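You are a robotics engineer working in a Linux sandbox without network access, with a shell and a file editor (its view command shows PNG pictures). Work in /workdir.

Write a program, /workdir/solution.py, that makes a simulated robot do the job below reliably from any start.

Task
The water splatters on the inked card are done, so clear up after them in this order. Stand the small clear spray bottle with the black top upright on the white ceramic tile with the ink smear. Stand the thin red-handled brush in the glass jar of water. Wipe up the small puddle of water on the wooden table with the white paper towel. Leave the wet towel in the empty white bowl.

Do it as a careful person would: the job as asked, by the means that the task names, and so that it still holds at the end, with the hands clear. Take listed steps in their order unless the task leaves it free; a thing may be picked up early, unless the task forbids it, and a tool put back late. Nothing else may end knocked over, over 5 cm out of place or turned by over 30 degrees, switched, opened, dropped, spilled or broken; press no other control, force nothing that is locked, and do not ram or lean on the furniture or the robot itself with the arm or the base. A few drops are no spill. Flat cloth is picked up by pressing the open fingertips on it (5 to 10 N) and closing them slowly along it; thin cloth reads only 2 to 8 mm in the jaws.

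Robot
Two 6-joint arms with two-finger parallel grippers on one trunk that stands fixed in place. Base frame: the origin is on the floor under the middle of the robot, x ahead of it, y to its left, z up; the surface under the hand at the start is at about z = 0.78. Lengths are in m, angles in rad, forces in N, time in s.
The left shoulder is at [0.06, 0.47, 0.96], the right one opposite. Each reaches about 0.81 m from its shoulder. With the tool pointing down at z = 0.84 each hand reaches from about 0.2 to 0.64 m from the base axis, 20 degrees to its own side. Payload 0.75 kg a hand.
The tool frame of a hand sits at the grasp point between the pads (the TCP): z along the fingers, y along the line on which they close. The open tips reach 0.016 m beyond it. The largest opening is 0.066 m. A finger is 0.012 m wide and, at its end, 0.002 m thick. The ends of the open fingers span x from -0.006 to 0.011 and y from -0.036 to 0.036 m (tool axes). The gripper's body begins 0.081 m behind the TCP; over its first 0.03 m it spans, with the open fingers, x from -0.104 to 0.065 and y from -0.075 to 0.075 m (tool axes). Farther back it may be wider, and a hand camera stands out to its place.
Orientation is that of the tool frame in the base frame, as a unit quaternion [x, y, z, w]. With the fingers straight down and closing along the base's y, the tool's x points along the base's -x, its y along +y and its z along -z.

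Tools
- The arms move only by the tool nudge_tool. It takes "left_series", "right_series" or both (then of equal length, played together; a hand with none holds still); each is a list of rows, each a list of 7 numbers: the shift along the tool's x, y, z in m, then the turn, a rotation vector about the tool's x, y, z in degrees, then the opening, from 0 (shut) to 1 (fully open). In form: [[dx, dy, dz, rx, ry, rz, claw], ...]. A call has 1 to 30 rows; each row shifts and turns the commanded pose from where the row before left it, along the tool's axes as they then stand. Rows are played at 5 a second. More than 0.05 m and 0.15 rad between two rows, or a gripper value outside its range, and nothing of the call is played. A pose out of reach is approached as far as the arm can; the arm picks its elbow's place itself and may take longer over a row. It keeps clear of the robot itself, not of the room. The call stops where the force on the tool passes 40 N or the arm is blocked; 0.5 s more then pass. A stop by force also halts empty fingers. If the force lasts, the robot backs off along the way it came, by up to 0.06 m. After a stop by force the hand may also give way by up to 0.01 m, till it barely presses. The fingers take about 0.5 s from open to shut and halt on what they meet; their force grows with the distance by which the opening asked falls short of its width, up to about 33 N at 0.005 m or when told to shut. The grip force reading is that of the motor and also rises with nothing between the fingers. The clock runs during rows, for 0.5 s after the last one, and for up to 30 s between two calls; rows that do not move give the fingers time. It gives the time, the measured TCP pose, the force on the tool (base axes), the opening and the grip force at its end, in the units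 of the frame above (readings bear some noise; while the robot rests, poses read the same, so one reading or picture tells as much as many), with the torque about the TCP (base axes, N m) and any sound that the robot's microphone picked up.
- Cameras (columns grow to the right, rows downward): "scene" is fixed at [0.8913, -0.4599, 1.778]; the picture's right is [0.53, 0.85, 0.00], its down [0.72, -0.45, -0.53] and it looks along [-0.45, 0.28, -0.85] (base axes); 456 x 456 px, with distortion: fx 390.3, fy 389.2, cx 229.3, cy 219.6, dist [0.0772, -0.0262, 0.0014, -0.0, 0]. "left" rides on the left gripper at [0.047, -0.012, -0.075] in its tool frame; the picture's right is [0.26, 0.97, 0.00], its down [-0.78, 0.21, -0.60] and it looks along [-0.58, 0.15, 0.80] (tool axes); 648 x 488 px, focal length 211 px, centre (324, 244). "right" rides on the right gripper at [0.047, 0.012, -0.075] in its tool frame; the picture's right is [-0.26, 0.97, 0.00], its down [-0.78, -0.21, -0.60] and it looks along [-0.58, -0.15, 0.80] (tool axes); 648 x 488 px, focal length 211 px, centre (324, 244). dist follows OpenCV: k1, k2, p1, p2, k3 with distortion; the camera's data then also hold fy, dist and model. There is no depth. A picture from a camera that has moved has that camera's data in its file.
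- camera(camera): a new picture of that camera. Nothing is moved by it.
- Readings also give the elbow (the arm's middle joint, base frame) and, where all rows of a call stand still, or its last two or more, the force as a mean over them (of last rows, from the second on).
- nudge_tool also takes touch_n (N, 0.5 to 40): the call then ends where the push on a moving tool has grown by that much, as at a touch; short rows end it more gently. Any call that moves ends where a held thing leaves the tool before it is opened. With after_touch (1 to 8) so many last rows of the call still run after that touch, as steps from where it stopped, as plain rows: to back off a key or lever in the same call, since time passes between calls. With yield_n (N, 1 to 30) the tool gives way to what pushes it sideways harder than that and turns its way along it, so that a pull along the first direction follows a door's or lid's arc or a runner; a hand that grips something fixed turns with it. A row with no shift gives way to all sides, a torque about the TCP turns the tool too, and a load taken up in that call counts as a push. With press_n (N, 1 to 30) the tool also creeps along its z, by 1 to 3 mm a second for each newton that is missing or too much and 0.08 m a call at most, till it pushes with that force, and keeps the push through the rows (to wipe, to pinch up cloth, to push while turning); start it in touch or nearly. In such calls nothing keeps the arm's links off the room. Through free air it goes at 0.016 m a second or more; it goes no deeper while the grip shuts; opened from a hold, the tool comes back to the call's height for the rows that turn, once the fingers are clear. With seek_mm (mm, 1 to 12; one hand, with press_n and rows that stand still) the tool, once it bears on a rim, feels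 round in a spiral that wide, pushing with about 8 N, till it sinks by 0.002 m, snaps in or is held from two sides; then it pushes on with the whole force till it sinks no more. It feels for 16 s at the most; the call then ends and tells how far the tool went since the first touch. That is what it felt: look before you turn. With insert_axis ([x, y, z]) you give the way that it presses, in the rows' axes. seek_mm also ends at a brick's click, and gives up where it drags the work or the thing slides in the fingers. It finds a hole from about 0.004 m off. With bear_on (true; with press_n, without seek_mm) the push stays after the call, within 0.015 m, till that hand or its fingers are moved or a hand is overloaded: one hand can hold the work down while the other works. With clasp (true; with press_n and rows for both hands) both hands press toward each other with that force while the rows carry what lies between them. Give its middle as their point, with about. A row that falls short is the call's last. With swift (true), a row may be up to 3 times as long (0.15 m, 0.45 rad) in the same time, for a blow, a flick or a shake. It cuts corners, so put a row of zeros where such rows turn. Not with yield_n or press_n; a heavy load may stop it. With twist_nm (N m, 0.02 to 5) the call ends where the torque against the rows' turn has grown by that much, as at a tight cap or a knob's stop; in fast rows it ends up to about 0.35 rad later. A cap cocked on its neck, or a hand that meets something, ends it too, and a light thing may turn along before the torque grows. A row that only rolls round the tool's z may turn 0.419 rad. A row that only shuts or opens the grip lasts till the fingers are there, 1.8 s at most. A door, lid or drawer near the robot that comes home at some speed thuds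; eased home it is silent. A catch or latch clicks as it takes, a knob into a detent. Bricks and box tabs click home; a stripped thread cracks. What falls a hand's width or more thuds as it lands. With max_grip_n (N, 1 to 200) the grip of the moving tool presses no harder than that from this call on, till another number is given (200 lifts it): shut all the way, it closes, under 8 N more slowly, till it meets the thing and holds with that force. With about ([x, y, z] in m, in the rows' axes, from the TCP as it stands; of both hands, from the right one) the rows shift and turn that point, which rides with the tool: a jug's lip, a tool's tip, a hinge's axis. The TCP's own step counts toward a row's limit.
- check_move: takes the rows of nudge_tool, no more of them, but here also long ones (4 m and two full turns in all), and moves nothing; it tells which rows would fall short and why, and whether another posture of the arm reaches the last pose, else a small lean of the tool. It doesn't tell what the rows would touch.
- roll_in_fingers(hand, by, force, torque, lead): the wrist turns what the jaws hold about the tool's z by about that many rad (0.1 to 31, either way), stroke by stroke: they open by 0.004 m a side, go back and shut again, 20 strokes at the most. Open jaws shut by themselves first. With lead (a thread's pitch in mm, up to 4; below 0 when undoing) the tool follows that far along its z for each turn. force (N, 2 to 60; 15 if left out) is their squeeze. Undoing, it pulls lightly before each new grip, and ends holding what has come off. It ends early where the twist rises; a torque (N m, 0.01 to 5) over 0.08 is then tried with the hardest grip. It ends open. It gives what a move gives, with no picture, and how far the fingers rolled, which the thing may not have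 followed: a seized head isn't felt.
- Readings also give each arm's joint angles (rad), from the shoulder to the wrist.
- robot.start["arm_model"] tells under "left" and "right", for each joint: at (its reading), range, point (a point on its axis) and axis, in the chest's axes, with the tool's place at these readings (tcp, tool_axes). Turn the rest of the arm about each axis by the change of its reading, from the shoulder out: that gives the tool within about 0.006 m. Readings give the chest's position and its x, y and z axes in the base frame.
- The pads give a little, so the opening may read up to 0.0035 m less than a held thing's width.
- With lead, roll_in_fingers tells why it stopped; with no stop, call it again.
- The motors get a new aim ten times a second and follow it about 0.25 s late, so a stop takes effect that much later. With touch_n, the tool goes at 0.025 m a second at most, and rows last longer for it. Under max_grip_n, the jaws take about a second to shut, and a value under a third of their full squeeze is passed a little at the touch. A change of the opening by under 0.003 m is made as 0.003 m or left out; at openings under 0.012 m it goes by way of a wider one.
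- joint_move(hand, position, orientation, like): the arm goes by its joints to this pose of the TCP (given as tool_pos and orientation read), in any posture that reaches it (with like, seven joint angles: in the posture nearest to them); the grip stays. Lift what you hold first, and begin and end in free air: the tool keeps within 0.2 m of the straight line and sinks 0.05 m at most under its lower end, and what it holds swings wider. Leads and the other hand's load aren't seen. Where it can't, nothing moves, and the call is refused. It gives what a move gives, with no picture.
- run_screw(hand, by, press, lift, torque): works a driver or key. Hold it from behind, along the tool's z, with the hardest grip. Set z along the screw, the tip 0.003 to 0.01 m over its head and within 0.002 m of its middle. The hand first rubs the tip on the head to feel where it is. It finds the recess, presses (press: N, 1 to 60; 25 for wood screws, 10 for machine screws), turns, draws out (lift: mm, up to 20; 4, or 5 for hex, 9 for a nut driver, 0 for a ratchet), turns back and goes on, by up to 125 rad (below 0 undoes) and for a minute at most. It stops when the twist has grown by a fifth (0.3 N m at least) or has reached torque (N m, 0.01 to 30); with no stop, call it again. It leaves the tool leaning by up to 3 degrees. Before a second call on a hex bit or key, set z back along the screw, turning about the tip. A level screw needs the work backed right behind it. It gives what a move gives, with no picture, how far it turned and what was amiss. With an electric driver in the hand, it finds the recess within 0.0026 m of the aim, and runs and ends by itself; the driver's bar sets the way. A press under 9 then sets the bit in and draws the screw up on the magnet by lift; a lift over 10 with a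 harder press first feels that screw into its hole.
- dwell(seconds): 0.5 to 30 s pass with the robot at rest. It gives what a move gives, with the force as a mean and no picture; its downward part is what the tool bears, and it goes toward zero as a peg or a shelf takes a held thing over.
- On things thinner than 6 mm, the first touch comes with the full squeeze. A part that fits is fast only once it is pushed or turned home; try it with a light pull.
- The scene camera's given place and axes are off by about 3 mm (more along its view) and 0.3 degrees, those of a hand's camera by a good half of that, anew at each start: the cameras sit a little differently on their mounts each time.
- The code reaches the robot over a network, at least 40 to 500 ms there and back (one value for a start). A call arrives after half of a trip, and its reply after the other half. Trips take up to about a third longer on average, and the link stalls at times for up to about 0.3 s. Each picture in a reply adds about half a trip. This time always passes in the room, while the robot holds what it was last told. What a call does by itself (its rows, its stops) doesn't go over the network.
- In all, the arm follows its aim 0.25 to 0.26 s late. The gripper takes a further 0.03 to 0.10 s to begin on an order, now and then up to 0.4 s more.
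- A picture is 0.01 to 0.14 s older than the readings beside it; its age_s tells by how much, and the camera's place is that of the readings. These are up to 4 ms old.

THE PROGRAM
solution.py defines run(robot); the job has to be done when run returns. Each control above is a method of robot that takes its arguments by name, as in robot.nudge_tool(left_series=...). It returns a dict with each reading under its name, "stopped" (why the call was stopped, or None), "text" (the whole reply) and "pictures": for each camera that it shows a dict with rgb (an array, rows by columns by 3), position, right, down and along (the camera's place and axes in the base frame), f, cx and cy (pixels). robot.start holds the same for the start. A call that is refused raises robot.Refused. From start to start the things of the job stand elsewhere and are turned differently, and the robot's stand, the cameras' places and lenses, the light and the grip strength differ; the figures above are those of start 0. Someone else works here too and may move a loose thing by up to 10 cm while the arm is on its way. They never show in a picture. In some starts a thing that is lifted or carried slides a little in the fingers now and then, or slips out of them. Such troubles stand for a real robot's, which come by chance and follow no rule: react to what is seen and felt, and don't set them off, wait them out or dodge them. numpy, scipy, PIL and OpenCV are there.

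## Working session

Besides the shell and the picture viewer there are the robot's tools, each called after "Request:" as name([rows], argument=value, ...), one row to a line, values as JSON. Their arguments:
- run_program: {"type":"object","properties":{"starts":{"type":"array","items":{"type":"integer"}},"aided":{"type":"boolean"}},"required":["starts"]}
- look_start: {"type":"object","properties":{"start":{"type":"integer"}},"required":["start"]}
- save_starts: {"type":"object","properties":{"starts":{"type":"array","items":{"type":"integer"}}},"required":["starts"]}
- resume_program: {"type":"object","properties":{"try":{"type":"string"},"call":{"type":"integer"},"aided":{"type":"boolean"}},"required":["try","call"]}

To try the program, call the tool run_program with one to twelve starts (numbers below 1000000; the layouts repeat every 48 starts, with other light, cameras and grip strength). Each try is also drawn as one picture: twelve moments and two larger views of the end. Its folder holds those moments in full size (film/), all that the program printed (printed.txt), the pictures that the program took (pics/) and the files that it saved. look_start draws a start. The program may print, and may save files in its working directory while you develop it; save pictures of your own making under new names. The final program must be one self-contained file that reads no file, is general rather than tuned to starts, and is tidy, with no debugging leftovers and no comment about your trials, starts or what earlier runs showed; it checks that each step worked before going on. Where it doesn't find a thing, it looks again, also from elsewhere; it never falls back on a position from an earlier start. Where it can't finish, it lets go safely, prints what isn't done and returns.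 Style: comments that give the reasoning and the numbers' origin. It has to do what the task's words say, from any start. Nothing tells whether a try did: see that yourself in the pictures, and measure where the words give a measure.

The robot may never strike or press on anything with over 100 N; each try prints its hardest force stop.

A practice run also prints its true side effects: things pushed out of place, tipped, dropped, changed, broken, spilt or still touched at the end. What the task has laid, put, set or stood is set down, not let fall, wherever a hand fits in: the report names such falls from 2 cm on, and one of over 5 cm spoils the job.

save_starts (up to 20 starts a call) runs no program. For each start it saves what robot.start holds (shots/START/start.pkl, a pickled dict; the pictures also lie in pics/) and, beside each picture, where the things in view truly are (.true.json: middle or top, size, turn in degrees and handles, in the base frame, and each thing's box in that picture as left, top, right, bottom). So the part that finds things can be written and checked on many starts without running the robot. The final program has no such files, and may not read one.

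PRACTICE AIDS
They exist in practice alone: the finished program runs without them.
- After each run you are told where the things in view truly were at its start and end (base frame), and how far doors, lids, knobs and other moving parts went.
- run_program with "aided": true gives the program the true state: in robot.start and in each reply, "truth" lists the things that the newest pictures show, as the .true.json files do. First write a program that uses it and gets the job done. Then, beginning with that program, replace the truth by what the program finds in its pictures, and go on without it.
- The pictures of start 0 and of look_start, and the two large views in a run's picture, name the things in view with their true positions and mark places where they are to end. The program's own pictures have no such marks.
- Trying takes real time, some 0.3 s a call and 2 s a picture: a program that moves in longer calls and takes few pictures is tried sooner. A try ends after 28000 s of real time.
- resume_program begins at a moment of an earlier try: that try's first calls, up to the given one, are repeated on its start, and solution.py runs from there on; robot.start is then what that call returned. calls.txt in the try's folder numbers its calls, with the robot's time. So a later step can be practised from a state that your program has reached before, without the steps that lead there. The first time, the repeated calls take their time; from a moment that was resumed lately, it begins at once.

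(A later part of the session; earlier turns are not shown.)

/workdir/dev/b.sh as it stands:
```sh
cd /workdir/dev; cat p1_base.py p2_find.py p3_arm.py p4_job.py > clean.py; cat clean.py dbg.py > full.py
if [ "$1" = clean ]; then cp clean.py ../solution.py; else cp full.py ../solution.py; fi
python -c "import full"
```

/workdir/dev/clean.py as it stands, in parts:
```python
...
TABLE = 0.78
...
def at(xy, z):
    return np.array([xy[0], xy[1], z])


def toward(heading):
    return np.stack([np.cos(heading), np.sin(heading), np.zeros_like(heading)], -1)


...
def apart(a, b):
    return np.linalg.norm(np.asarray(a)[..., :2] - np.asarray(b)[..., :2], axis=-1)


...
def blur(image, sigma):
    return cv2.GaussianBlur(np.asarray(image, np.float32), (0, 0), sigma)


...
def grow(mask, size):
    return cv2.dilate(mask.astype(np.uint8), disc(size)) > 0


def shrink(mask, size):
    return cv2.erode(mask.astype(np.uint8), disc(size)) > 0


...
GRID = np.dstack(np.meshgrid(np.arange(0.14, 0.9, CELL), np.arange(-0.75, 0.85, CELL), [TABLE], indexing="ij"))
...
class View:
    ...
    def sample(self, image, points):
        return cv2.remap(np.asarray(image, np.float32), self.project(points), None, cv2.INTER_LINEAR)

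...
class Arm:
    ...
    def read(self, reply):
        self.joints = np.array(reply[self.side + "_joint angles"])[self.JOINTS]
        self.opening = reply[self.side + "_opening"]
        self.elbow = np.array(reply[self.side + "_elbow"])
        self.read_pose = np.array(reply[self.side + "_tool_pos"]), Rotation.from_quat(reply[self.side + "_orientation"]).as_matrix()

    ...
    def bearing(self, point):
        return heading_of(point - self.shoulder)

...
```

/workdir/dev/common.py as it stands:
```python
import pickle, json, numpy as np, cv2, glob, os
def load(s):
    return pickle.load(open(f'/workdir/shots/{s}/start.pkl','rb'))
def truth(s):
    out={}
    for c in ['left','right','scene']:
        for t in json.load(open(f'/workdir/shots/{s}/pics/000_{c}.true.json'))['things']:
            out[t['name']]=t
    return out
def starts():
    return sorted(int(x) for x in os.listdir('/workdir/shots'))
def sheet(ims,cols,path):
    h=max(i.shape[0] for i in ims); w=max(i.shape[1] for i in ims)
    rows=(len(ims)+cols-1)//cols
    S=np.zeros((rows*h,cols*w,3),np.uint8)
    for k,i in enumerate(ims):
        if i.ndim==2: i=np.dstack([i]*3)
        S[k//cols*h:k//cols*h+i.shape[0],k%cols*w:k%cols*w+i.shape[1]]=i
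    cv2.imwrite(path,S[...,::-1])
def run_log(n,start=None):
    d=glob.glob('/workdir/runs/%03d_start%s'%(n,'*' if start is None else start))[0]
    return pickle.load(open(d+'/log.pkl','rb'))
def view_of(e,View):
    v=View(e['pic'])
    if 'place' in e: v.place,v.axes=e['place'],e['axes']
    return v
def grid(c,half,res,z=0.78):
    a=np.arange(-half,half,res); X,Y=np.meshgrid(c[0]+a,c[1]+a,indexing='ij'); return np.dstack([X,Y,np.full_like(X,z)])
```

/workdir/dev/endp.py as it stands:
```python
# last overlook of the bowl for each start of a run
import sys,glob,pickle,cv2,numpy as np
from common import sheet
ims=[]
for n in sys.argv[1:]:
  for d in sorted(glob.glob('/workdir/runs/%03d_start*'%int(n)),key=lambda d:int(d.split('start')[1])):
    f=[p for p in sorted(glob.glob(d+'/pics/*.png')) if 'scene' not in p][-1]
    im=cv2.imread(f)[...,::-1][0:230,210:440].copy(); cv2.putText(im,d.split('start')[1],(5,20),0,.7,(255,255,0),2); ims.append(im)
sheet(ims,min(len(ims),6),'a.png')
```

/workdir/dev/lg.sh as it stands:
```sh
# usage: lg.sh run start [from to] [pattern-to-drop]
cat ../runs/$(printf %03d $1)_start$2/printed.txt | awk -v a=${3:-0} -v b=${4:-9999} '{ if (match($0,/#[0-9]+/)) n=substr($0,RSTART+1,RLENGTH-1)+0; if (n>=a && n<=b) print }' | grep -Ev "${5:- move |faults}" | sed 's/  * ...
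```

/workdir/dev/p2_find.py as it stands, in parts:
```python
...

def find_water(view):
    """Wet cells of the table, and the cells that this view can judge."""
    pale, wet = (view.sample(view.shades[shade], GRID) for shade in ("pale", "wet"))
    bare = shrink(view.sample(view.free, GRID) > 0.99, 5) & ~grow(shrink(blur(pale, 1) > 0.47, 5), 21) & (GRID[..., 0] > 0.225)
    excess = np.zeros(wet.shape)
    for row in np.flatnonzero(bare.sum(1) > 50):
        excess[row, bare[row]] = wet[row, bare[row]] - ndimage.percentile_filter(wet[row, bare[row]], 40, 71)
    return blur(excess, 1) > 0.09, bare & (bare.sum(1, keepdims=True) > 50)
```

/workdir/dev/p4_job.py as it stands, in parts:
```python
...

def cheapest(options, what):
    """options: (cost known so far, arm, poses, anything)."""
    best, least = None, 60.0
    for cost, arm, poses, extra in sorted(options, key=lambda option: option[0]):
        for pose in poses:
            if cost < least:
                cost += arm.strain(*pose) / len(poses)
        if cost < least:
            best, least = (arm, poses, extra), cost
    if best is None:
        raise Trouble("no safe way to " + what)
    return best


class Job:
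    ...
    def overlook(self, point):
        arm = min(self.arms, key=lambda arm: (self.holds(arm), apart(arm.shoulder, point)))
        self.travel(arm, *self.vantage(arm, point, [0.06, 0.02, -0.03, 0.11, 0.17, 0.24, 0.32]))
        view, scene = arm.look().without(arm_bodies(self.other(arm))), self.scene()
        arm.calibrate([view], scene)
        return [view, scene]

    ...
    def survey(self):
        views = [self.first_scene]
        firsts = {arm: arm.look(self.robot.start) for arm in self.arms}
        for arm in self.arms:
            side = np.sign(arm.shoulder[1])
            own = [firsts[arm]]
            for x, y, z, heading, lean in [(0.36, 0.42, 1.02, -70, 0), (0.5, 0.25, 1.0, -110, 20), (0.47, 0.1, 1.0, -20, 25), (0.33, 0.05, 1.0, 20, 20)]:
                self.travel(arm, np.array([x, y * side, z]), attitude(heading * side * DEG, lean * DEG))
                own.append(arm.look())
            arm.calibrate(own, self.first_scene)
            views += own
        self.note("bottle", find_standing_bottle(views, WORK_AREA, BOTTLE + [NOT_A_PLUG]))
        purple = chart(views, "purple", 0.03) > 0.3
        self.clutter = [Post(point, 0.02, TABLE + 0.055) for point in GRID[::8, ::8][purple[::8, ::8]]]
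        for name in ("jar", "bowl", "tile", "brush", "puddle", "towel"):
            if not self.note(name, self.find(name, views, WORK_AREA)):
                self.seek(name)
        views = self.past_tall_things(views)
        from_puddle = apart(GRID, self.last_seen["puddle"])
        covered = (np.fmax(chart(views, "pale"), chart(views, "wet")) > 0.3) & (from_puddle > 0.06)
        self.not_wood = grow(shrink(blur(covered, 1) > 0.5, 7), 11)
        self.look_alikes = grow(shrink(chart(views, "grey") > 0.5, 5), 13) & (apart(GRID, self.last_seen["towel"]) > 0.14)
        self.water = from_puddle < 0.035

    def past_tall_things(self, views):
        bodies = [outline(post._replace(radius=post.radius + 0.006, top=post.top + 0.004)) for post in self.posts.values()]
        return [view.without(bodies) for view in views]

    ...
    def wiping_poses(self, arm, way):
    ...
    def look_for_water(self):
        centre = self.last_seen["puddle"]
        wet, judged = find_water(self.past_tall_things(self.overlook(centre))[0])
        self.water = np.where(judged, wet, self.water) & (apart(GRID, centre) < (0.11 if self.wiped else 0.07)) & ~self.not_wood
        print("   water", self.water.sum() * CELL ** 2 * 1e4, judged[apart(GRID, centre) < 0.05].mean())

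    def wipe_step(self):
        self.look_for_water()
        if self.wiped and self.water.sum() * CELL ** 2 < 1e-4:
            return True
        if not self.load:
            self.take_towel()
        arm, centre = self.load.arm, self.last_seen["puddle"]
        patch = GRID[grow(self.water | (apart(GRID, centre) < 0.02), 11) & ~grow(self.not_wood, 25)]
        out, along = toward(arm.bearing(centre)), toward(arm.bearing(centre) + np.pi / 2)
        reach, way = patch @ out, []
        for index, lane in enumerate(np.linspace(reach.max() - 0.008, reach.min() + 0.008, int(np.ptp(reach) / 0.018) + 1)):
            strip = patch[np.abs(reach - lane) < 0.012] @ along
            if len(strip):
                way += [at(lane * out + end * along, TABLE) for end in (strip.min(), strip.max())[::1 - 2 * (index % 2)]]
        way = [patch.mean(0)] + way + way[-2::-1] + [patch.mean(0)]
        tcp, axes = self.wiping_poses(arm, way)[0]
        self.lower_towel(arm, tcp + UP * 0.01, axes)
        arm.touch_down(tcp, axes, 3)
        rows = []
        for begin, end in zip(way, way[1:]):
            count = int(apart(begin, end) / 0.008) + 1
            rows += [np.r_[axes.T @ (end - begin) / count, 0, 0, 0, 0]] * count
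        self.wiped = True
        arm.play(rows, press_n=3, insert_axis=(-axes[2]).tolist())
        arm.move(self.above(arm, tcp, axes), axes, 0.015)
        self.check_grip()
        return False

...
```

View /workdir/dev/a.png

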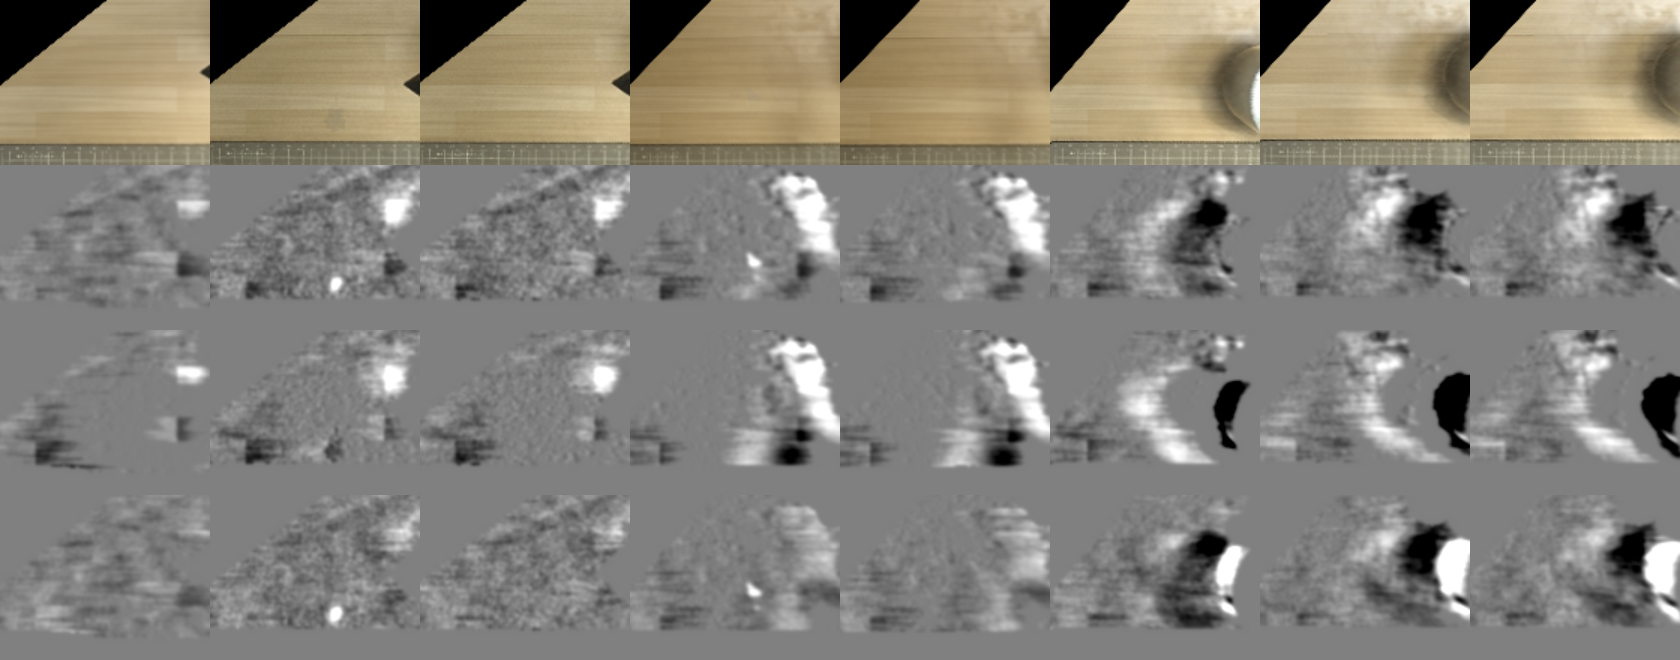

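```bash
cd /workdir/dev; python - <<'E'
s=open('p2_find.py').read()
a=s.index('def find_water(')
s=s[:a]+'''def find_water(view, wood):
    """Wet cells of the table, and the cells that this view can judge."""
    pale, light = (view.sample(view.shades[shade], GRID) for shade in ("pale", "light"))
    bare = wood & shrink(view.sample(view.free, GRID) > 0.99, 5) & ~grow(shrink(blur(pale, 1) > 0.55, 5), 15)
    bare &= bare.sum(1, keepdims=True) > 50
    for image in (pale, light):
        for row, cells in zip(image, bare):
            row[cells] -= ndimage.median_filter(row[cells], 71, mode="nearest")
    return bare & (blur(bare * (pale - 2 * np.maximum(blur(bare * light, 1), 0)), 1) > 0.075), bare
'''
open('p2_find.py','w').write(s)
s=open('p4_job.py').read()
s=s.replace("find_water(self.past_tall_things(self.overlook(centre))[0])","find_water(self.past_tall_things(self.overlook(centre))[0], ~self.not_wood)")
s=s.replace("(0.11 if self.wiped else 0.07)) & ~self.not_wood","(0.13 if self.wiped else 0.07))")
s=s.replace("self.not_wood = grow(shrink(blur(covered, 1) > 0.5, 7), 11)","self.not_wood = grow(shrink(blur(covered, 1) > 0.5, 7), 11) | (GRID[..., 0] < 0.225)")
a=s.index("        patch = GRID[grow(self.water"); b=s.index("        tcp, axes = self.wiping_poses(arm, way)[0]")
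s=s[:a]+'''        room = ~grow(self.not_wood, 21)
        for post in self.posts.values():
            room &= apart(GRID, post.centre) > post.radius + 0.055
        patch = GRID[(grow(self.water, 13) & room) | (apart(GRID, centre) < 0.015)]
        way = [centre]
        for heading in (arm.bearing(centre), arm.bearing(centre) + np.pi / 2):
            way += min(zigzag(patch, heading), zigzag(patch, heading)[::-1], key=lambda points: apart(points[0], way[-1]))
        way.append(centre)
'''+s[b:]
s=s.replace('''def cheapest(''','''def zigzag(patch, heading):
    across, along = toward(heading), toward(heading + np.pi / 2)
    offsets, points = patch @ across, []
    for index, lane in enumerate(np.linspace(offsets.max() - 0.01, offsets.min() + 0.01, int(np.ptp(offsets) / 0.02) + 1)):
        strip = patch[np.abs(offsets - lane) < 0.01] @ along
        if len(strip):
            points += [at(lane * across + end * along, TABLE) for end in (strip.min(), strip.max())[::1 - 2 * (index % 2)]]
    return points


def cheapest(''')
open('p4_job.py','w').write(s)
E
sh b.sh; cat > sm.sh <<'E'
# summary of a run
for d in $(ls -d ../runs/$(printf %03d $1)_start* | sort -t t -k3 -n); do echo -n "== ${d##*start}: "; grep -E "${2:-TROUBLE|FAILED|water|overhang|Error|NOT DONE}" $d/printed.txt | sed -E 's/  */ /g; s/\[ /[/g; s/ \]/]/g; s/\. / /g; s/\.\]/]/g; s/([0-9]\.[0-9]{3})[0-9]+/\1/g' | cut -c1-110 | tr '\n' '|'; echo; done
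E
```

```text
(no output)
```

Request:
run_program(starts=[7,8,9,10,11,12,13,14,15,16,21,23], aided=true)

```text
start 7: the program ran to its end; ended at 616 s after 242 calls; force stops 0; side effects: none; picture: runs/014_start7/film.png
truly, at the start (base frame, m): mister bottle middle [0.42, 0.0, 0.831], turned -90.0 degrees; palette tile middle [0.676, -0.112, 0.783], turned 173.0 degrees; round brush middle [0.319, -0.306, 0.784], turned 42.0 degrees; water jar middle [0.34, -0.112, 0.823], turned -6.0 degrees; paper towel middle [0.62, 0.096, 0.784], its own corners [[0.525, 0.174, 0.785], [0.512, 0.037, 0.784], [0.716, 0.018, 0.785], [0.729, 0.155, 0.787]], 100% lying open; water dish middle [0.386, 0.412, 0.803], turned 82.0 degrees; spray button middle [0.42, 0.0, 0.904], slid to -0.0 (shut 0.0, open 0.006); spray top middle [0.42, 0.0, 0.843], turned -90.0 degrees; heat tool switch middle [0.65, -0.23, 0.834], slid to 0.0 (shut 0.0, open 0.012); heat tool middle [0.687, -0.23, 0.805], turned -90.0 degrees
truly, at the end (base frame, m): mister bottle middle [0.663, -0.114, 0.838], turned -52.0 degrees; palette tile middle [0.676, -0.112, 0.783], turned 173.0 degrees; round brush middle [0.33, -0.096, 0.859], turned -69.0 degrees; water jar middle [0.34, -0.112, 0.823], turned -6.0 degrees; paper towel middle [0.376, 0.415, 0.8], its own corners [[0.304, 0.458, 0.82], [0.344, 0.412, 0.785], [0.426, 0.383, 0.795], [0.375, 0.419, 0.785]], 26% lying open; water dish middle [0.386, 0.412, 0.803], turned 82.0 degrees
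truly, parts that move: spray button slides from 0 (shut) to 6 (open) mm: -0 at the start, -0 to -0 on the way, -0 at the end; heat tool switch slides from 0 (shut) to 12 (open) mm: 0 at the start, 0 to 0 on the way, 0 at the end; embossing press lever turns from -18 (shut) to 0 (open) degrees: -18 at the start, -18 to -18 on the way, -18 at the end

start 8: the program ran to its end; ended at 413 s after 174 calls; force stops 0; side effects: none; picture: runs/014_start8/film.png
truly, at the start (base frame, m): mister bottle middle [0.42, 0.05, 0.831], turned -90.0 degrees; palette tile middle [0.576, -0.035, 0.783], turned -9.0 degrees; round brush middle [0.336, -0.284, 0.784], turned 5.0 degrees; water jar middle [0.377, -0.218, 0.823], turned 173.0 degrees; paper towel middle [0.62, 0.146, 0.784], its own corners [[0.525, 0.224, 0.785], [0.512, 0.087, 0.784], [0.716, 0.068, 0.785], [0.729, 0.205, 0.787]], 100% lying open; water dish middle [0.349, 0.565, 0.803], turned 159.0 degrees; spray button middle [0.42, 0.05, 0.904], slid to -0.0 (shut 0.0, open 0.006); spray top middle [0.42, 0.05, 0.843], turned -90.0 degrees; card offcut middle [0.566, 0.487, 0.783], its own corners [[0.578, 0.531, 0.783], [0.522, 0.475, 0.783], [0.554, 0.443, 0.783], [0.61, 0.5, 0.783]], 100% lying open
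truly, at the end (base frame, m): mister bottle middle [0.569, -0.036, 0.838], turned -93.0 degrees; palette tile middle [0.576, -0.035, 0.783], turned -9.0 degrees; round brush middle [0.396, -0.22, 0.859], turned 170.0 degrees; water jar middle [0.377, -0.218, 0.823], turned 173.0 degrees; paper towel middle [0.332, 0.547, 0.804], its own corners [[0.248, 0.56, 0.826], [0.329, 0.505, 0.785], [0.368, 0.587, 0.796], [0.332, 0.529, 0.791]], 26% lying open; water dish middle [0.349, 0.565, 0.803], turned 159.0 degrees
truly, parts that move: spray button slides from 0 (shut) to 6 (open) mm: -0 at the start, -0 to -0 on the way, -0 at the end; heat tool switch slides from 0 (shut) to 12 (open) mm: 0 at the start, 0 to 0 on the way, 0 at the end; embossing press lever turns from -18 (shut) to 0 (open) degrees: -18 at the start, -18 to -18 on the way, -18 at the end

start 9: the program ran to its end; ended at 327 s after 165 calls; force stops 0; side effects: none; picture: runs/014_start9/film.png
truly, at the start (base frame, m): mister bottle middle [0.42, 0.05, 0.831], turned -90.0 degrees; palette tile middle [0.619, -0.048, 0.783], turned -83.0 degrees; round brush middle [0.384, -0.24, 0.784], turned 126.0 degrees; water jar middle [0.352, -0.015, 0.823], turned -89.0 degrees; paper towel middle [0.62, 0.146, 0.784], its own corners [[0.525, 0.224, 0.785], [0.512, 0.087, 0.784], [0.716, 0.068, 0.785], [0.729, 0.205, 0.787]], 100% lying open; water dish middle [0.324, 0.553, 0.803], turned -128.0 degrees; spray button middle [0.42, 0.05, 0.904], slid to -0.0 (shut 0.0, open 0.006); spray top middle [0.42, 0.05, 0.843], turned -90.0 degrees; heat tool switch middle [0.65, -0.18, 0.834], slid to 0.0 (shut 0.0, open 0.012)
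truly, at the end (base frame, m): mister bottle middle [0.614, -0.055, 0.838], turned -58.0 degrees; palette tile middle [0.619, -0.048, 0.783], turned -83.0 degrees; round brush middle [0.366, -0.002, 0.859], turned -149.0 degrees; water jar middle [0.352, -0.015, 0.823], turned -88.0 degrees; paper towel middle [0.31, 0.538, 0.802], its own corners [[0.247, 0.493, 0.813], [0.32, 0.506, 0.785], [0.382, 0.581, 0.803], [0.295, 0.567, 0.814]], 37% lying open; water dish middle [0.324, 0.553, 0.803], turned -128.0 degrees
truly, parts that move: spray button slides from 0 (shut) to 6 (open) mm: -0 at the start, -0 to -0 on the way, -0 at the end; heat tool switch slides from 0 (shut) to 12 (open) mm: 0 at the start, 0 to 0 on the way, 0 at the end; embossing press lever turns from -18 (shut) to 0 (open) degrees: -18 at the start, -18 to -18 on the way, -18 at the end

start 10: the program ran to its end; ended at 326 s after 139 calls; force stops 0; side effects: none; picture: runs/014_start10/film.png
truly, at the start (base frame, m): mister bottle middle [0.42, 0.0, 0.831], turned -90.0 degrees; palette tile middle [0.655, -0.088, 0.783], turned 97.0 degrees; round brush middle [0.215, -0.172, 0.784], turned -91.0 degrees; water jar middle [0.387, -0.106, 0.823], turned -97.0 degrees; paper towel middle [0.62, 0.096, 0.784], its own corners [[0.525, 0.174, 0.785], [0.512, 0.037, 0.784], [0.716, 0.017, 0.785], [0.729, 0.154, 0.787]], 100% lying open; water dish middle [0.361, 0.373, 0.803], turned 28.0 degrees; spray button middle [0.42, 0.0, 0.904], slid to -0.0 (shut 0.0, open 0.006); spray top middle [0.42, 0.0, 0.843], turned -90.0 degrees
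truly, at the end (base frame, m): mister bottle middle [0.646, -0.089, 0.838], turned -50.0 degrees; palette tile middle [0.655, -0.088, 0.783], turned 97.0 degrees; round brush middle [0.405, -0.11, 0.859], turned 178.0 degrees; water jar middle [0.387, -0.106, 0.823], turned -97.0 degrees; paper towel middle [0.358, 0.369, 0.801], its own corners [[0.288, 0.431, 0.835], [0.338, 0.367, 0.789], [0.414, 0.318, 0.839], [0.392, 0.422, 0.785]], 33% lying open; water dish middle [0.361, 0.373, 0.803], turned 28.0 degrees
truly, parts that move: spray button slides from 0 (shut) to 6 (open) mm: -0 at the start, -0 to -0 on the way, -0 at the end; heat tool switch slides from 0 (shut) to 12 (open) mm: 0 at the start, 0 to 0 on the way, 0 at the end; embossing press lever turns from -18 (shut) to 0 (open) degrees: -18 at the start, -18 to -18 on the way, -18 at the end

start 11: the program ran to its end; ended at 559 s after 286 calls; force stops 5, the hardest at 49 N; side effects: none; picture: runs/014_start11/film.png
truly, at the start (base frame, m): mister bottle middle [0.42, 0.0, 0.831], turned -90.0 degrees; palette tile middle [0.656, -0.094, 0.783], turned 60.0 degrees; round brush middle [0.291, -0.375, 0.784], turned 13.0 degrees; water jar middle [0.382, -0.122, 0.823], turned 78.0 degrees; paper towel middle [0.62, 0.096, 0.784], its own corners [[0.525, 0.174, 0.785], [0.512, 0.037, 0.784], [0.716, 0.017, 0.785], [0.729, 0.154, 0.787]], 100% lying open; water dish middle [0.367, 0.5, 0.803], turned -19.0 degrees; spray button middle [0.42, 0.0, 0.904], slid to -0.0 (shut 0.0, open 0.006); spray top middle [0.42, 0.0, 0.843], turned -90.0 degrees
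truly, at the end (base frame, m): mister bottle middle [0.42, 0.0, 0.831], turned -90.0 degrees; palette tile middle [0.656, -0.094, 0.783], turned 60.0 degrees; round brush middle [0.374, -0.105, 0.859], turned -77.0 degrees; water jar middle [0.382, -0.122, 0.823], turned 78.0 degrees; paper towel middle [0.36, 0.486, 0.801], its own corners [[0.273, 0.499, 0.814], [0.371, 0.437, 0.796], [0.389, 0.502, 0.785], [0.342, 0.503, 0.785]], 30% lying open; water dish middle [0.367, 0.5, 0.803], turned -19.0 degrees; spray button middle [0.42, 0.0, 0.904], slid to -0.0 (shut 0.0, open 0.006); spray top middle [0.42, 0.0, 0.843], turned -90.0 degrees
truly, parts that move: spray button slides from 0 (shut) to 6 (open) mm: -0 at the start, -0 to -0 on the way, -0 at the end; heat tool switch slides from 0 (shut) to 12 (open) mm: 0 at the start, 0 to 0 on the way, 0 at the end

start 12: the program ran to its end; ended at 314 s after 138 calls; force stops 0; side effects: none; picture: runs/014_start12/film.png
truly, at the start (base frame, m): mister bottle middle [0.42, 0.0, 0.831], turned -90.0 degrees; palette tile middle [0.728, -0.101, 0.783], turned 51.0 degrees; round brush middle [0.429, -0.347, 0.784], turned -61.0 degrees; water jar middle [0.375, -0.108, 0.823], turned -75.0 degrees; paper towel middle [0.62, 0.096, 0.784], its own corners [[0.525, 0.174, 0.785], [0.512, 0.037, 0.784], [0.716, 0.017, 0.785], [0.729, 0.154, 0.787]], 100% lying open; water dish middle [0.297, 0.463, 0.803], turned -74.0 degrees; spray button middle [0.42, 0.0, 0.904], slid to -0.0 (shut 0.0, open 0.006); spray top middle [0.42, 0.0, 0.843], turned -90.0 degrees; heat tool switch middle [0.65, -0.23, 0.834], slid to 0.0 (shut 0.0, open 0.012); heat tool middle [0.687, -0.23, 0.805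], turned -90.0 degrees
truly, at the end (base frame, m): mister bottle middle [0.706, -0.105, 0.838], turned -53.0 degrees; palette tile middle [0.728, -0.101, 0.783], turned 51.0 degrees; round brush middle [0.393, -0.104, 0.859], turned -169.0 degrees; water jar middle [0.375, -0.108, 0.823], turned -75.0 degrees; paper towel middle [0.29, 0.472, 0.802], its own corners [[0.23, 0.444, 0.846], [0.288, 0.445, 0.786], [0.345, 0.487, 0.794], [0.273, 0.492, 0.785]], 27% lying open; water dish middle [0.297, 0.463, 0.803], turned -74.0 degrees
truly, parts that move: spray button slides from 0 (shut) to 6 (open) mm: -0 at the start, -0 to -0 on the way, -0 at the end; heat tool switch slides from 0 (shut) to 12 (open) mm: 0 at the start, 0 to 0 on the way, 0 at the end; embossing press lever turns from -18 (shut) to 0 (open) degrees: -18 at the start, -18 to -18 on the way, -18 at the end

start 13: the program ran to its end; ended at 349 s after 164 calls; force stops 0; side effects: none; picture: runs/014_start13/film.png
truly, at the start (base frame, m): mister bottle middle [0.42, 0.0, 0.831], turned -90.0 degrees; palette tile middle [0.614, -0.095, 0.783], turned -11.0 degrees; round brush middle [0.282, -0.21, 0.784], turned 156.0 degrees; water jar middle [0.38, -0.073, 0.823], turned -104.0 degrees; paper towel middle [0.62, 0.096, 0.784], its own corners [[0.525, 0.174, 0.785], [0.512, 0.037, 0.784], [0.716, 0.017, 0.785], [0.729, 0.154, 0.787]], 100% lying open; water dish middle [0.311, 0.458, 0.803], turned 102.0 degrees; spray button middle [0.42, 0.0, 0.904], slid to -0.0 (shut 0.0, open 0.006); spray top middle [0.42, 0.0, 0.843], turned -90.0 degrees; heat tool switch middle [0.65, -0.23, 0.834], slid to 0.0 (shut 0.0, open 0.012); heat tool middle [0.687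, -0.23, 0.805], turned -90.0 degrees
truly, at the end (base frame, m): mister bottle middle [0.596, -0.088, 0.838], turned -107.0 degrees; palette tile middle [0.614, -0.095, 0.783], turned -11.0 degrees; round brush middle [0.397, -0.066, 0.859], turned -157.0 degrees; water jar middle [0.38, -0.073, 0.823], turned -104.0 degrees; paper towel middle [0.303, 0.46, 0.799], its own corners [[0.222, 0.486, 0.833], [0.286, 0.416, 0.787], [0.369, 0.441, 0.79], [0.299, 0.487, 0.786]], 26% lying open; water dish middle [0.311, 0.458, 0.803], turned 102.0 degrees
truly, parts that move: spray button slides from 0 (shut) to 6 (open) mm: -0 at the start, -0 to -0 on the way, -0 at the end; heat tool switch slides from 0 (shut) to 12 (open) mm: 0 at the start, 0 to 0 on the way, 0 at the end; embossing press lever turns from -18 (shut) to 0 (open) degrees: -18 at the start, -18 to -18 on the way, -18 at the end

start 14: the program ran to its end; ended at 365 s after 164 calls; force stops 0; side effects: none; picture: runs/014_start14/film.png
truly, at the start (base frame, m): mister bottle middle [0.42, 0.05, 0.831], turned -90.0 degrees; palette tile middle [0.632, -0.064, 0.783], turned 21.0 degrees; round brush middle [0.315, -0.295, 0.784], turned 155.0 degrees; water jar middle [0.479, -0.087, 0.823], turned -103.0 degrees; paper towel middle [0.62, 0.146, 0.784], its own corners [[0.525, 0.224, 0.785], [0.512, 0.087, 0.784], [0.716, 0.068, 0.785], [0.729, 0.205, 0.787]], 100% lying open; water dish middle [0.278, 0.546, 0.803], turned 17.0 degrees; spray button middle [0.42, 0.05, 0.904], slid to -0.0 (shut 0.0, open 0.006); spray top middle [0.42, 0.05, 0.843], turned -90.0 degrees; heat tool switch middle [0.65, -0.18, 0.834], slid to 0.0 (shut 0.0, open 0.012)
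truly, at the end (base frame, m): mister bottle middle [0.632, -0.065, 0.838], turned -75.0 degrees; palette tile middle [0.632, -0.064, 0.783], turned 21.0 degrees; round brush middle [0.496, -0.079, 0.859], turned -162.0 degrees; water jar middle [0.479, -0.087, 0.823], turned -103.0 degrees; paper towel middle [0.268, 0.542, 0.799], its own corners [[0.201, 0.509, 0.853], [0.263, 0.511, 0.785], [0.338, 0.55, 0.815], [0.268, 0.569, 0.788]], 30% lying open; water dish middle [0.278, 0.546, 0.803], turned 17.0 degrees
truly, parts that move: spray button slides from 0 (shut) to 6 (open) mm: -0 at the start, -0 to -0 on the way, -0 at the end; heat tool switch slides from 0 (shut) to 12 (open) mm: 0 at the start, 0 to 0 on the way, 0 at the end; embossing press lever turns from -18 (shut) to 0 (open) degrees: -18 at the start, -18 to -18 on the way, -18 at the end

start 15: the program ran to its end; ended at 321 s after 152 calls; force stops 0; side effects: none; picture: runs/014_start15/film.png
truly, at the start (base frame, m): mister bottle middle [0.42, -0.2, 0.831], turned -90.0 degrees; palette tile middle [0.696, -0.281, 0.783], turned -54.0 degrees; round brush middle [0.364, -0.47, 0.784], turned -59.0 degrees; water jar middle [0.448, -0.299, 0.823], turned -65.0 degrees; paper towel middle [0.62, -0.104, 0.784], its own corners [[0.525, -0.026, 0.785], [0.512, -0.163, 0.784], [0.716, -0.183, 0.785], [0.729, -0.046, 0.787]], 100% lying open; water dish middle [0.393, 0.329, 0.803], turned -68.0 degrees; spray button middle [0.42, -0.2, 0.904], slid to -0.0 (shut 0.0, open 0.006); spray top middle [0.42, -0.2, 0.843], turned -90.0 degrees; card offcut middle [0.566, 0.237, 0.783], its own corners [[0.578, 0.281, 0.783], [0.522, 0.225, 0.783], [0.554, 0.193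, 0.783], [0.61, 0.25, 0.783]], 100% lying open
truly, at the end (base frame, m): mister bottle middle [0.689, -0.28, 0.838], turned -75.0 degrees; palette tile middle [0.696, -0.281, 0.783], turned -54.0 degrees; round brush middle [0.457, -0.282, 0.859], turned -119.0 degrees; water jar middle [0.448, -0.299, 0.823], turned -65.0 degrees; paper towel middle [0.389, 0.338, 0.797], its own corners [[0.334, 0.316, 0.792], [0.395, 0.272, 0.79], [0.433, 0.291, 0.787], [0.43, 0.385, 0.807]], 33% lying open; water dish middle [0.393, 0.329, 0.803], turned -68.0 degrees
truly, parts that move: spray button slides from 0 (shut) to 6 (open) mm: -0 at the start, -0 to -0 on the way, -0 at the end; heat tool switch slides from 0 (shut) to 12 (open) mm: 0 at the start, 0 to 0 on the way, 0 at the end; embossing press lever turns from -18 (shut) to 0 (open) degrees: -18 at the start, -18 to -18 on the way, -18 at the end

start 16: the program ran to its end; ended at 328 s after 147 calls; force stops 0; side effects: none; picture: runs/014_start16/film.png
truly, at the start (base frame, m): mister bottle middle [0.42, -0.05, 0.831], turned -90.0 degrees; palette tile middle [0.631, -0.147, 0.783], turned 153.0 degrees; round brush middle [0.27, -0.269, 0.784], turned -42.0 degrees; water jar middle [0.457, -0.226, 0.823], turned 8.0 degrees; paper towel middle [0.62, 0.046, 0.784], its own corners [[0.525, 0.124, 0.785], [0.512, -0.013, 0.784], [0.716, -0.032, 0.785], [0.729, 0.105, 0.787]], 100% lying open; water dish middle [0.324, 0.332, 0.803], turned 173.0 degrees; spray button middle [0.42, -0.05, 0.904], slid to -0.0 (shut 0.0, open 0.006); spray top middle [0.42, -0.05, 0.843], turned -90.0 degrees; heat tool switch middle [0.65, -0.28, 0.834], slid to 0.0 (shut 0.0, open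 0.012); heat tool middle [0.687, -0.28, 0.805], turned -90.0 degrees
truly, at the end (base frame, m): mister bottle middle [0.6, -0.132, 0.838], turned -108.0 degrees; palette tile middle [0.631, -0.147, 0.783], turned 153.0 degrees; round brush middle [0.473, -0.236, 0.859], turned 154.0 degrees; water jar middle [0.457, -0.226, 0.823], turned 8.0 degrees; paper towel middle [0.311, 0.329, 0.8], its own corners [[0.254, 0.367, 0.844], [0.291, 0.303, 0.785], [0.338, 0.293, 0.792], [0.3, 0.364, 0.787]], 24% lying open; water dish middle [0.324, 0.332, 0.803], turned 173.0 degrees
truly, parts that move: spray button slides from 0 (shut) to 6 (open) mm: -0 at the start, -0 to -0 on the way, -0 at the end; heat tool switch slides from 0 (shut) to 12 (open) mm: 0 at the start, 0 to 0 on the way, 0 at the end; embossing press lever turns from -18 (shut) to 0 (open) degrees: -18 at the start, -18 to -18 on the way, -18 at the end

start 21: the program ran to its end; ended at 488 s after 211 calls; force stops 1, the hardest at 40 N; side effects: none; picture: runs/014_start21/film.png
truly, at the start (base frame, m): mister bottle middle [0.42, 0.05, 0.831], turned -90.0 degrees; palette tile middle [0.635, -0.057, 0.783], turned -141.0 degrees; round brush middle [0.247, -0.15, 0.784], turned 55.0 degrees; water jar middle [0.37, -0.042, 0.823], turned 138.0 degrees; paper towel middle [0.62, 0.146, 0.784], its own corners [[0.525, 0.224, 0.785], [0.512, 0.087, 0.784], [0.716, 0.068, 0.785], [0.729, 0.205, 0.787]], 100% lying open; water dish middle [0.309, 0.449, 0.803], turned -124.0 degrees; spray button middle [0.42, 0.05, 0.904], slid to -0.0 (shut 0.0, open 0.006); spray top middle [0.42, 0.05, 0.843], turned -90.0 degrees; heat tool switch middle [0.65, -0.18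, 0.834], slid to 0.0 (shut 0.0, open 0.012)
truly, at the end (base frame, m): mister bottle middle [0.613, -0.043, 0.838], turned -14.0 degrees; palette tile middle [0.635, -0.057, 0.783], turned -141.0 degrees; round brush middle [0.389, -0.042, 0.859], turned 176.0 degrees; water jar middle [0.37, -0.042, 0.823], turned 138.0 degrees; paper towel middle [0.295, 0.455, 0.801], its own corners [[0.219, 0.412, 0.844], [0.29, 0.431, 0.789], [0.342, 0.455, 0.785], [0.268, 0.501, 0.803]], 30% lying open; water dish middle [0.309, 0.449, 0.803], turned -124.0 degrees
truly, parts that move: spray button slides from 0 (shut) to 6 (open) mm: -0 at the start, -0 to -0 on the way, -0 at the end; heat tool switch slides from 0 (shut) to 12 (open) mm: 0 at the start, 0 to 0 on the way, 0 at the end; embossing press lever turns from -18 (shut) to 0 (open) degrees: -18 at the start, -18 to -18 on the way, -18 at the end

start 23: the program ran to its end; ended at 332 s after 153 calls; force stops 0; side effects: none; picture: runs/014_start23/film.png
truly, at the start (base frame, m): mister bottle middle [0.42, -0.2, 0.831], turned -90.0 degrees; palette tile middle [0.716, -0.287, 0.783], turned 62.0 degrees; round brush middle [0.312, -0.416, 0.784], turned -116.0 degrees; water jar middle [0.429, -0.403, 0.823], turned 19.0 degrees; paper towel middle [0.62, -0.104, 0.784], its own corners [[0.525, -0.026, 0.785], [0.512, -0.163, 0.784], [0.716, -0.182, 0.785], [0.729, -0.045, 0.787]], 100% lying open; water dish middle [0.295, 0.276, 0.803], turned 87.0 degrees; spray button middle [0.42, -0.2, 0.904], slid to -0.0 (shut 0.0, open 0.006); spray top middle [0.42, -0.2, 0.843], turned -90.0 degrees; heat tool switch middle [0.65, -0.43, 0.834], slid to 0.0 (shut 0.0, open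 0.012); heat tool middle [0.687, -0.43, 0.805], turned -90.0 degrees; card offcut middle [0.566, 0.237, 0.783], its own corners [[0.578, 0.281, 0.783], [0.522, 0.225, 0.783], [0.554, 0.193, 0.783], [0.61, 0.25, 0.783]], 100% lying open
truly, at the end (base frame, m): mister bottle middle [0.705, -0.286, 0.838], turned -148.0 degrees; palette tile middle [0.716, -0.287, 0.783], turned 62.0 degrees; round brush middle [0.442, -0.389, 0.859], turned -134.0 degrees; water jar middle [0.429, -0.403, 0.823], turned 19.0 degrees; paper towel middle [0.275, 0.278, 0.801], its own corners [[0.255, 0.286, 0.786], [0.313, 0.266, 0.785], [0.334, 0.262, 0.785], [0.277, 0.341, 0.808]], 30% lying open; water dish middle [0.295, 0.276, 0.803], turned 87.0 degrees
truly, parts that move: spray button slides from 0 (shut) to 6 (open) mm: -0 at the start, -0 to -0 on the way, -0 at the end; heat tool switch slides from 0 (shut) to 12 (open) mm: 0 at the start, 0 to 0 on the way, 0 at the end; embossing press lever turns from -18 (shut) to 0 (open) degrees: -18 at the start, -18 to -18 on the way, -18 at the end
```

```bash
cd /workdir/dev; sh sm.sh 14; sh lg.sh 14 11 0 36 "xx" 170 | grep -v " 1\.[0-9]*\] err" | head -32; python endp.py 14
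```

```text
== 7: TROUBLE the bottle is no longer where it was|TROUBLE the brush is no longer where it was| water 29.375 1.0| water 2.375 1.0| water 2.312 1.0| water 5.375 1.0| water 3.312 1.0| water 2.625 1.0|FAILED wipe_step| overhang 0.875|
== 8: TROUBLE stopped in row 4 (right hand): the held thing left the tool; the commanded pose is now the measured on| water 30.312 1.0| water 8.0 1.0| water 0.0 1.0| overhang 3.687|
== 9:  water 30.437 1.0| water 0.0 1.0| overhang 2.562|
== 10:  water 26.750 1.0| water 0.0 1.0| overhang 0.562|
== 11: TROUBLE the bottle is no longer where it was|TROUBLE the bottle is no longer where it was|TROUBLE the bottle is no longer where it was|TROUBLE the bottle is no longer where it was|TROUBLE the bottle is no longer where it was|TROUBLE the bottle is no longer where it was|FAILED bottle_step|TROUBLE stopped in row 3 (right hand): the force on the tool passed its limit at 49 N (the readings are from a|TROUBLE stopped in row 3 (right hand): the force on the tool passed its limit at 40 N (the readings are from a|TROUBLE stopped in row 3 (right hand): the force on the tool passed its limit at 48 N (the readings are from a|TROUBLE stopped in row 3 (right hand): the force on the tool passed its limit at 42 N (the readings are from a|TROUBLE stopped in row 3 (right hand): the force on the tool passed its limit at 46 N (the readings are from a|FAILED brush_step| water 30.0 1.0| water 10.687 1.0| water 0.0 1.0| overhang 1.25|
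== 12:  water 29.937 1.0| water 0.0 1.0| overhang 0.0|
== 13: TROUBLE the brush is no longer where it was| water 30.562 1.0| water 1.500 1.0| water 0.687 1.0| overhang 1.375|
== 14: TROUBLE the brush is no longer where it was| water 31.000 1.0| water 1.562 1.0| water 0.0 1.0| overhang 0.25|
== 15:  water 29.5 1.0| water 0.0 1.0| overhang 0.0|
== 16:  water 29.312 1.0| water 2.25 1.0| water 0.0 1.0| overhang 0.0|
== 21: TROUBLE stopped in row 2 (right hand): the force on the tool passed its limit at 40 N (the readings are from a|TROUBLE stopped in row 4 (right hand): the held thing left the tool; the commanded pose is now the measured on|TROUBLE the brush is not in the jaws| water 30.437 1.0| water 1.187 1.0| water 0.187 1.0| overhang 0.937|
== 23:  water 29.312 1.0| water 0.0 1.0| overhang 0.0|
 faults l [0.7 0.6 -0.6 -1.4 -1.4 -0.7 -0. -0.5 0.1] [1. -4. -0. -2. -1. 1.]
 faults r [-1. 0.2 -0.8 3.6 0.8 -1.6 -0.7 -0.1 1.2] [9. -12. -0. 2. 2. -1.]
 #18 note bottle True 0.844 [0.425 -0.007 0.78] [0. 0. 1.] TRUE [0.42, 0.0, 0.831] yaw -90.0 tilt 0 z [0.78, 0.883]
 #18 note jar True 0.563 [0.388 -0.13 0.78] TRUE [0.382, -0.122, 0.823] yaw 78.0 tilt 0 z [0.78, 0.866]
 #18 note bowl True 0.706 [0.37 0.492 0.78] TRUE [0.367, 0.5, 0.803] yaw -19.0 tilt 0 z [0.78, 0.826]
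 #18 note tile True 0.873 [0.66 -0.1 0.78] TRUE [0.656, -0.094, 0.783] yaw 60.0 tilt 0 z [0.78, 0.787]
 #18 note brush True 0.703 [0.298 -0.382 0.78] [-0.975 -0.223 0.] TRUE [0.291, -0.375, 0.784] yaw 13.0 tilt 0 z [0.78, 0.788]
 #18 note puddle True 1.045 [0.405 0.175 0.78] 
 #18 note towel True 0.027 [0.623 0.091 0.78] TRUE [0.62, 0.096, 0.784] yaw None tilt None z 0.787
 faults r [-1.1 0.2 -0.7 3.7 0.7 -1.7 -0.7 -0.1 1.1] [9. -11. -0. 2. 2. -1.]
 #21 note tile False 0.000 [0.66 -0.1 0.78] TRUE [0.656, -0.094, 0.783] yaw 60.0 tilt 0 z [0.78, 0.787]
 #21 note bottle True 0.892 [0.427 -0.007 0.78] [0. 0. 1.] TRUE [0.42, 0.0, 0.831] yaw -90.0 tilt 0 z [0.78, 0.883]
#23 75s r move [0.348 0.005 0.919] err [2 0 1] 0.6 lean 53 q[1.4 0.7 1.2 -1. 1.3 1.8] F[-1 5 5] o0.0660
 #24 refind bottle 0.94 c [0.441 -0.013 0.824] foot [0.441 -0.013 0.773] d [14. -6. -10.] ang 0.0 tilt 0 TRUE [0.42, 0.0, 0.831] yaw -90.0 tilt 0 z [0.78, 0.883]
#25 78s r move [0.409 -0.008 0.872] err [2 -1 0] 0.6 lean 52 q[1.2 0.8 1.2 -1.1 1.1 1.9] F[-8 -18 3] o0.0660
 #26 refind bottle 0.89 c [0.426 -0.007 0.832] foot [0.426 -0.007 0.78] d [-15. 6. 8.] ang 0.0 tilt 0 TRUE [0.42, 0.0, 0.831] yaw -90.0 tilt 0 z [0.78, 0.883]
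#27 80s r move [0.35 0.005 0.92] err [-2 2 -2] 0.5 lean 53 q[1.4 0.7 1.2 -1. 1.3 1.8] F[1 0 -9] o0.0660
TROUBLE the bottle is no longer where it was
#28 81s l jaws (1.0, 2) {} [0.166 0.273 1.04] q[1.1 -0.5 2.1 0. 1.5 0.4] F[0 -2 0] o0.0660
#29 82s r jaws (1.0, 2) {} [0.347 0.007 0.92] q[1.4 0.7 1.2 -1. 1.3 1.8] F[1 1 -7] o0.0660
#30 83s r jaws (1.0, 2) {} [0.347 0.007 0.921] q[1.4 0.7 1.2 -1. 1.3 1.8] F[2 2 -7] o0.0660
#31 85s r move [0.308 0.013 0.95] err [-1 -1 -3] 0.4 lean 53 q[1.4 0.7 1.2 -1. 1.4 1.8] F[1 -1 -9] o0.0660
 faults r [-1.1 0.1 -0.7 3.9 0.7 -1.8 -0.6 -0. 1.1] [10. -11. -0. 2. 2. -1.]
 #35 note tile False 0.000 [0.66 -0.1 0.78] TRUE [0.656, -0.094, 0.783] yaw 60.0 tilt 0 z [0.78, 0.787]
 #35 note bottle True 0.893 [0.427 -0.006 0.78] [0. 0. 1.] TRUE [0.42, 0.0, 0.831] yaw -90.0 tilt 0 z [0.78, 0.883]
```

View /workdir/dev/a.png

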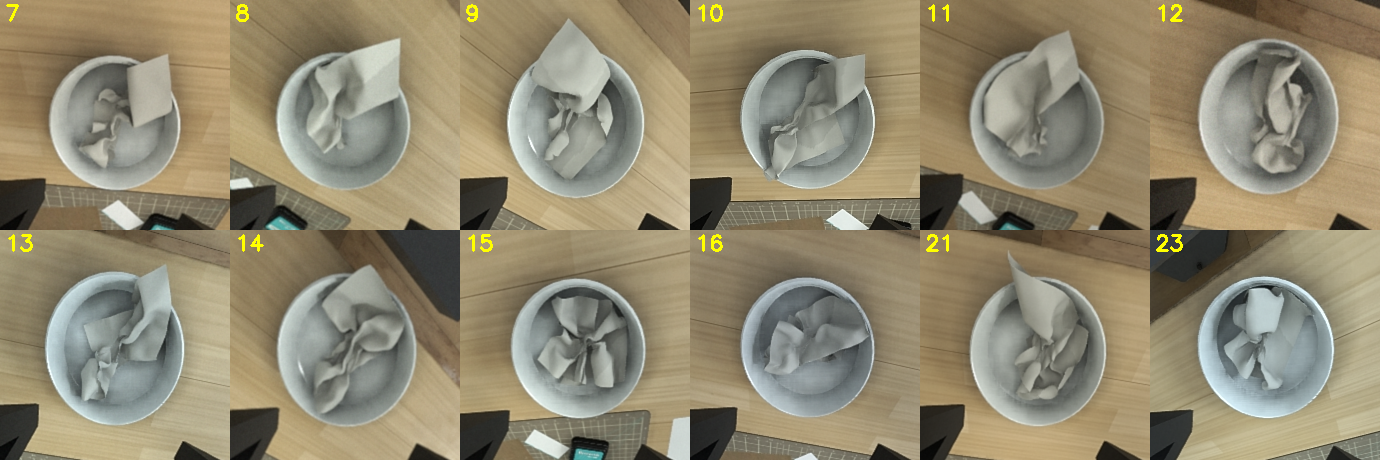

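```bash
cd /workdir/dev; cat > lg.sh <<'E'
# usage: lg.sh run start [from to] [pattern-to-drop] [width]
cat ../runs/$(printf %03d $1)_start$2/printed.txt | awk -v a=${3:-0} -v b=${4:-9999} '{ if (match($0,/#[0-9]+/)) n=substr($0,RSTART+1,RLENGTH-1)+0; if (n>=a && n<=b) print }' | grep -Ev "${5:- move |faults}" | sed -E 's/  */ /g; s/\[ /[/g; s/ \]/]/g; s/([0-9])\. /\1 /g; s/\.\]/]/g; s/([^0-9])0\./\1./g; s/foot \[[^]]*\] //; s/yaw [^ ]* //; s/ z \[.*//; s/,//g; s/\{.*\}//' | cut -c1-${6:-150}
E
grep -n TROUBLE -B1 ../runs/014_start11/printed.txt | grep -oE "#[0-9]+" | tr '\n' ' '; sh lg.sh 14 11 128 152 "faults|INHAND"; echo; grep -n TROUBLE -B1 ../runs/014_start21/printed.txt | grep -oE "#[0-9]+" | tr '\n' ' ';  grep -n TROUBLE -B1 ../runs/014_start8/printed.txt | grep -oE "#[0-9]+" | tr '\n' ' '
```

```text
#27 #41 #57 #71 #86 #102 #118 #134 #150 #166 #182 #128 232s r move [.265 -.374 .875] err [-1 0 1] .1 lean 8 q[.7 -.2 2.5 -.3 .9 -2.6] F[1 2 7] o.0252
 #129 refind brush .94 c [.3 -.386 .784] d [2 -7 0] ang .6 tilt 90 TRUE [.291 -.375 .784] tilt 0
#130 234s r move [.274 -.389 .826] err [1 1 -1] .3 lean 8 q[.6 -.1 2.6 -.3 .6 -2.6] F[1 3 7] o.0252
 #131 refind brush .94 c [.301 -.387 .784] d [1 -1 0] ang .1 tilt 90 TRUE [.291 -.375 .784] tilt 0
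#132 236s r move [.274 -.39 .806] err [0 -1 0] .2 lean 9 q[.6 0 2.6 -.4 .6 -2.5] F[3 3 8] o.0252
 #133 refind brush .94 c [.302 -.387 .784] d [1 -1 0] ang .1 tilt 90 TRUE [.291 -.375 .784] tilt 0
#134 237s r move [.275 -.391 .794] err [-2 -1 5] .7 lean 8 q[.6 0 2.6 -.4 .5 -2.5] F[-2 1 6] o.0247
TROUBLE stopped in row 3 (right hand): the force on the tool passed its limit at 40 N (the readings are from after the stop); the commanded pose is no
#135 238s l jaws (1.0 2)  [.166 .273 1.04] q[1.1 -.5 2.1 0 1.5 .4] F[0 1 -1] o.0660
#136 239s r jaws (.3787878787878788 2)  [.273 -.392 .799] q[.6 0 2.6 -.4 .5 -2.5] F[-3 -1 4] o.0248
#137 241s r jaws (.6757575757575758 2)  [.275 -.397 .801] q[.6 0 2.6 -.4 .5 -2.5] F[3 -12 14] o.0412
#138 243s r move [.269 -.385 .849] err [0 8 2] 1.2 lean 8 q[.6 -.1 2.5 -.3 .8 -2.6] F[1 -1 -12] o.0445
#139 244s r move [.269 -.378 1.02] err [0 -1 -1] lean 8 q[.6 -.4 2.2 -.2 1.4 -2.7] F[2 2 -9] o.0445
#140 251s r move [.28 -.387 1.02] err [-1 1 1] .3 lean 7 q[.5 -.5 2.2 -.1 1.3 .1] F[10 7 6] o.0655
 #142 note jar False .153 [.388 -.13 .78] TRUE [.382 -.122 .823] tilt 0
 #142 note brush True .834 [.299 -.381 .78] [-.975 -.222 0] TRUE [.291 -.375 .784] tilt 0
#143 259s r move [.265 -.374 1.02] err [1 0 0] .7 lean 9 q[.7 -.4 2.2 -.2 1.4 -2.7] F[-4 -5 -4] o.0255
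#144 260s r move [.265 -.374 .875] err [0 -1 1] .5 lean 8 q[.7 -.2 2.5 -.3 .9 -2.6] F[0 2 6] o.0255
 #145 refind brush 1.14 c [.299 -.386 .784] d [1 -6 0] ang .3 tilt 90 TRUE [.291 -.375 .784] tilt 0
#146 263s r move [.272 -.39 .826] err [0 1 -1] .4 lean 9 q[.6 -.1 2.6 -.3 .6 -2.6] F[1 2 8] o.0255
 #147 refind brush .94 c [.3 -.388 .784] d [1 -2 0] ang .4 tilt 90 TRUE [.291 -.375 .784] tilt 0
#148 264s r move [.273 -.391 .806] err [1 1 1] .3 lean 8 q[.6 0 2.6 -.3 .6 -2.5] F[3 2 8] o.0255
 #149 refind brush .93 c [.302 -.387 .784] d [2 1 0] ang .0 tilt 90 TRUE [.291 -.375 .784] tilt 0
#150 266s r move [.275 -.39 .794] err [-1 0 5] .6 lean 8 q[.6 0 2.6 -.4 .5 -2.5] F[-6 -1 7] o.0250
TROUBLE stopped in row 3 (right hand): the force on the tool passed its limit at 48 N (the readings are from after the stop); the commanded pose is no
#151 267s l jaws (1.0 2)  [.167 .273 1.04] q[1.1 -.5 2.1 0 1.5 .4] F[0 -1 1] o.0660
#152 268s r jaws (.3787878787878788 2)  [.274 -.391 .799] q[.6 0 2.6 -.4 .5 -2.5] F[-4 0 4] o.0252

#60 #81 #102 #64 
```

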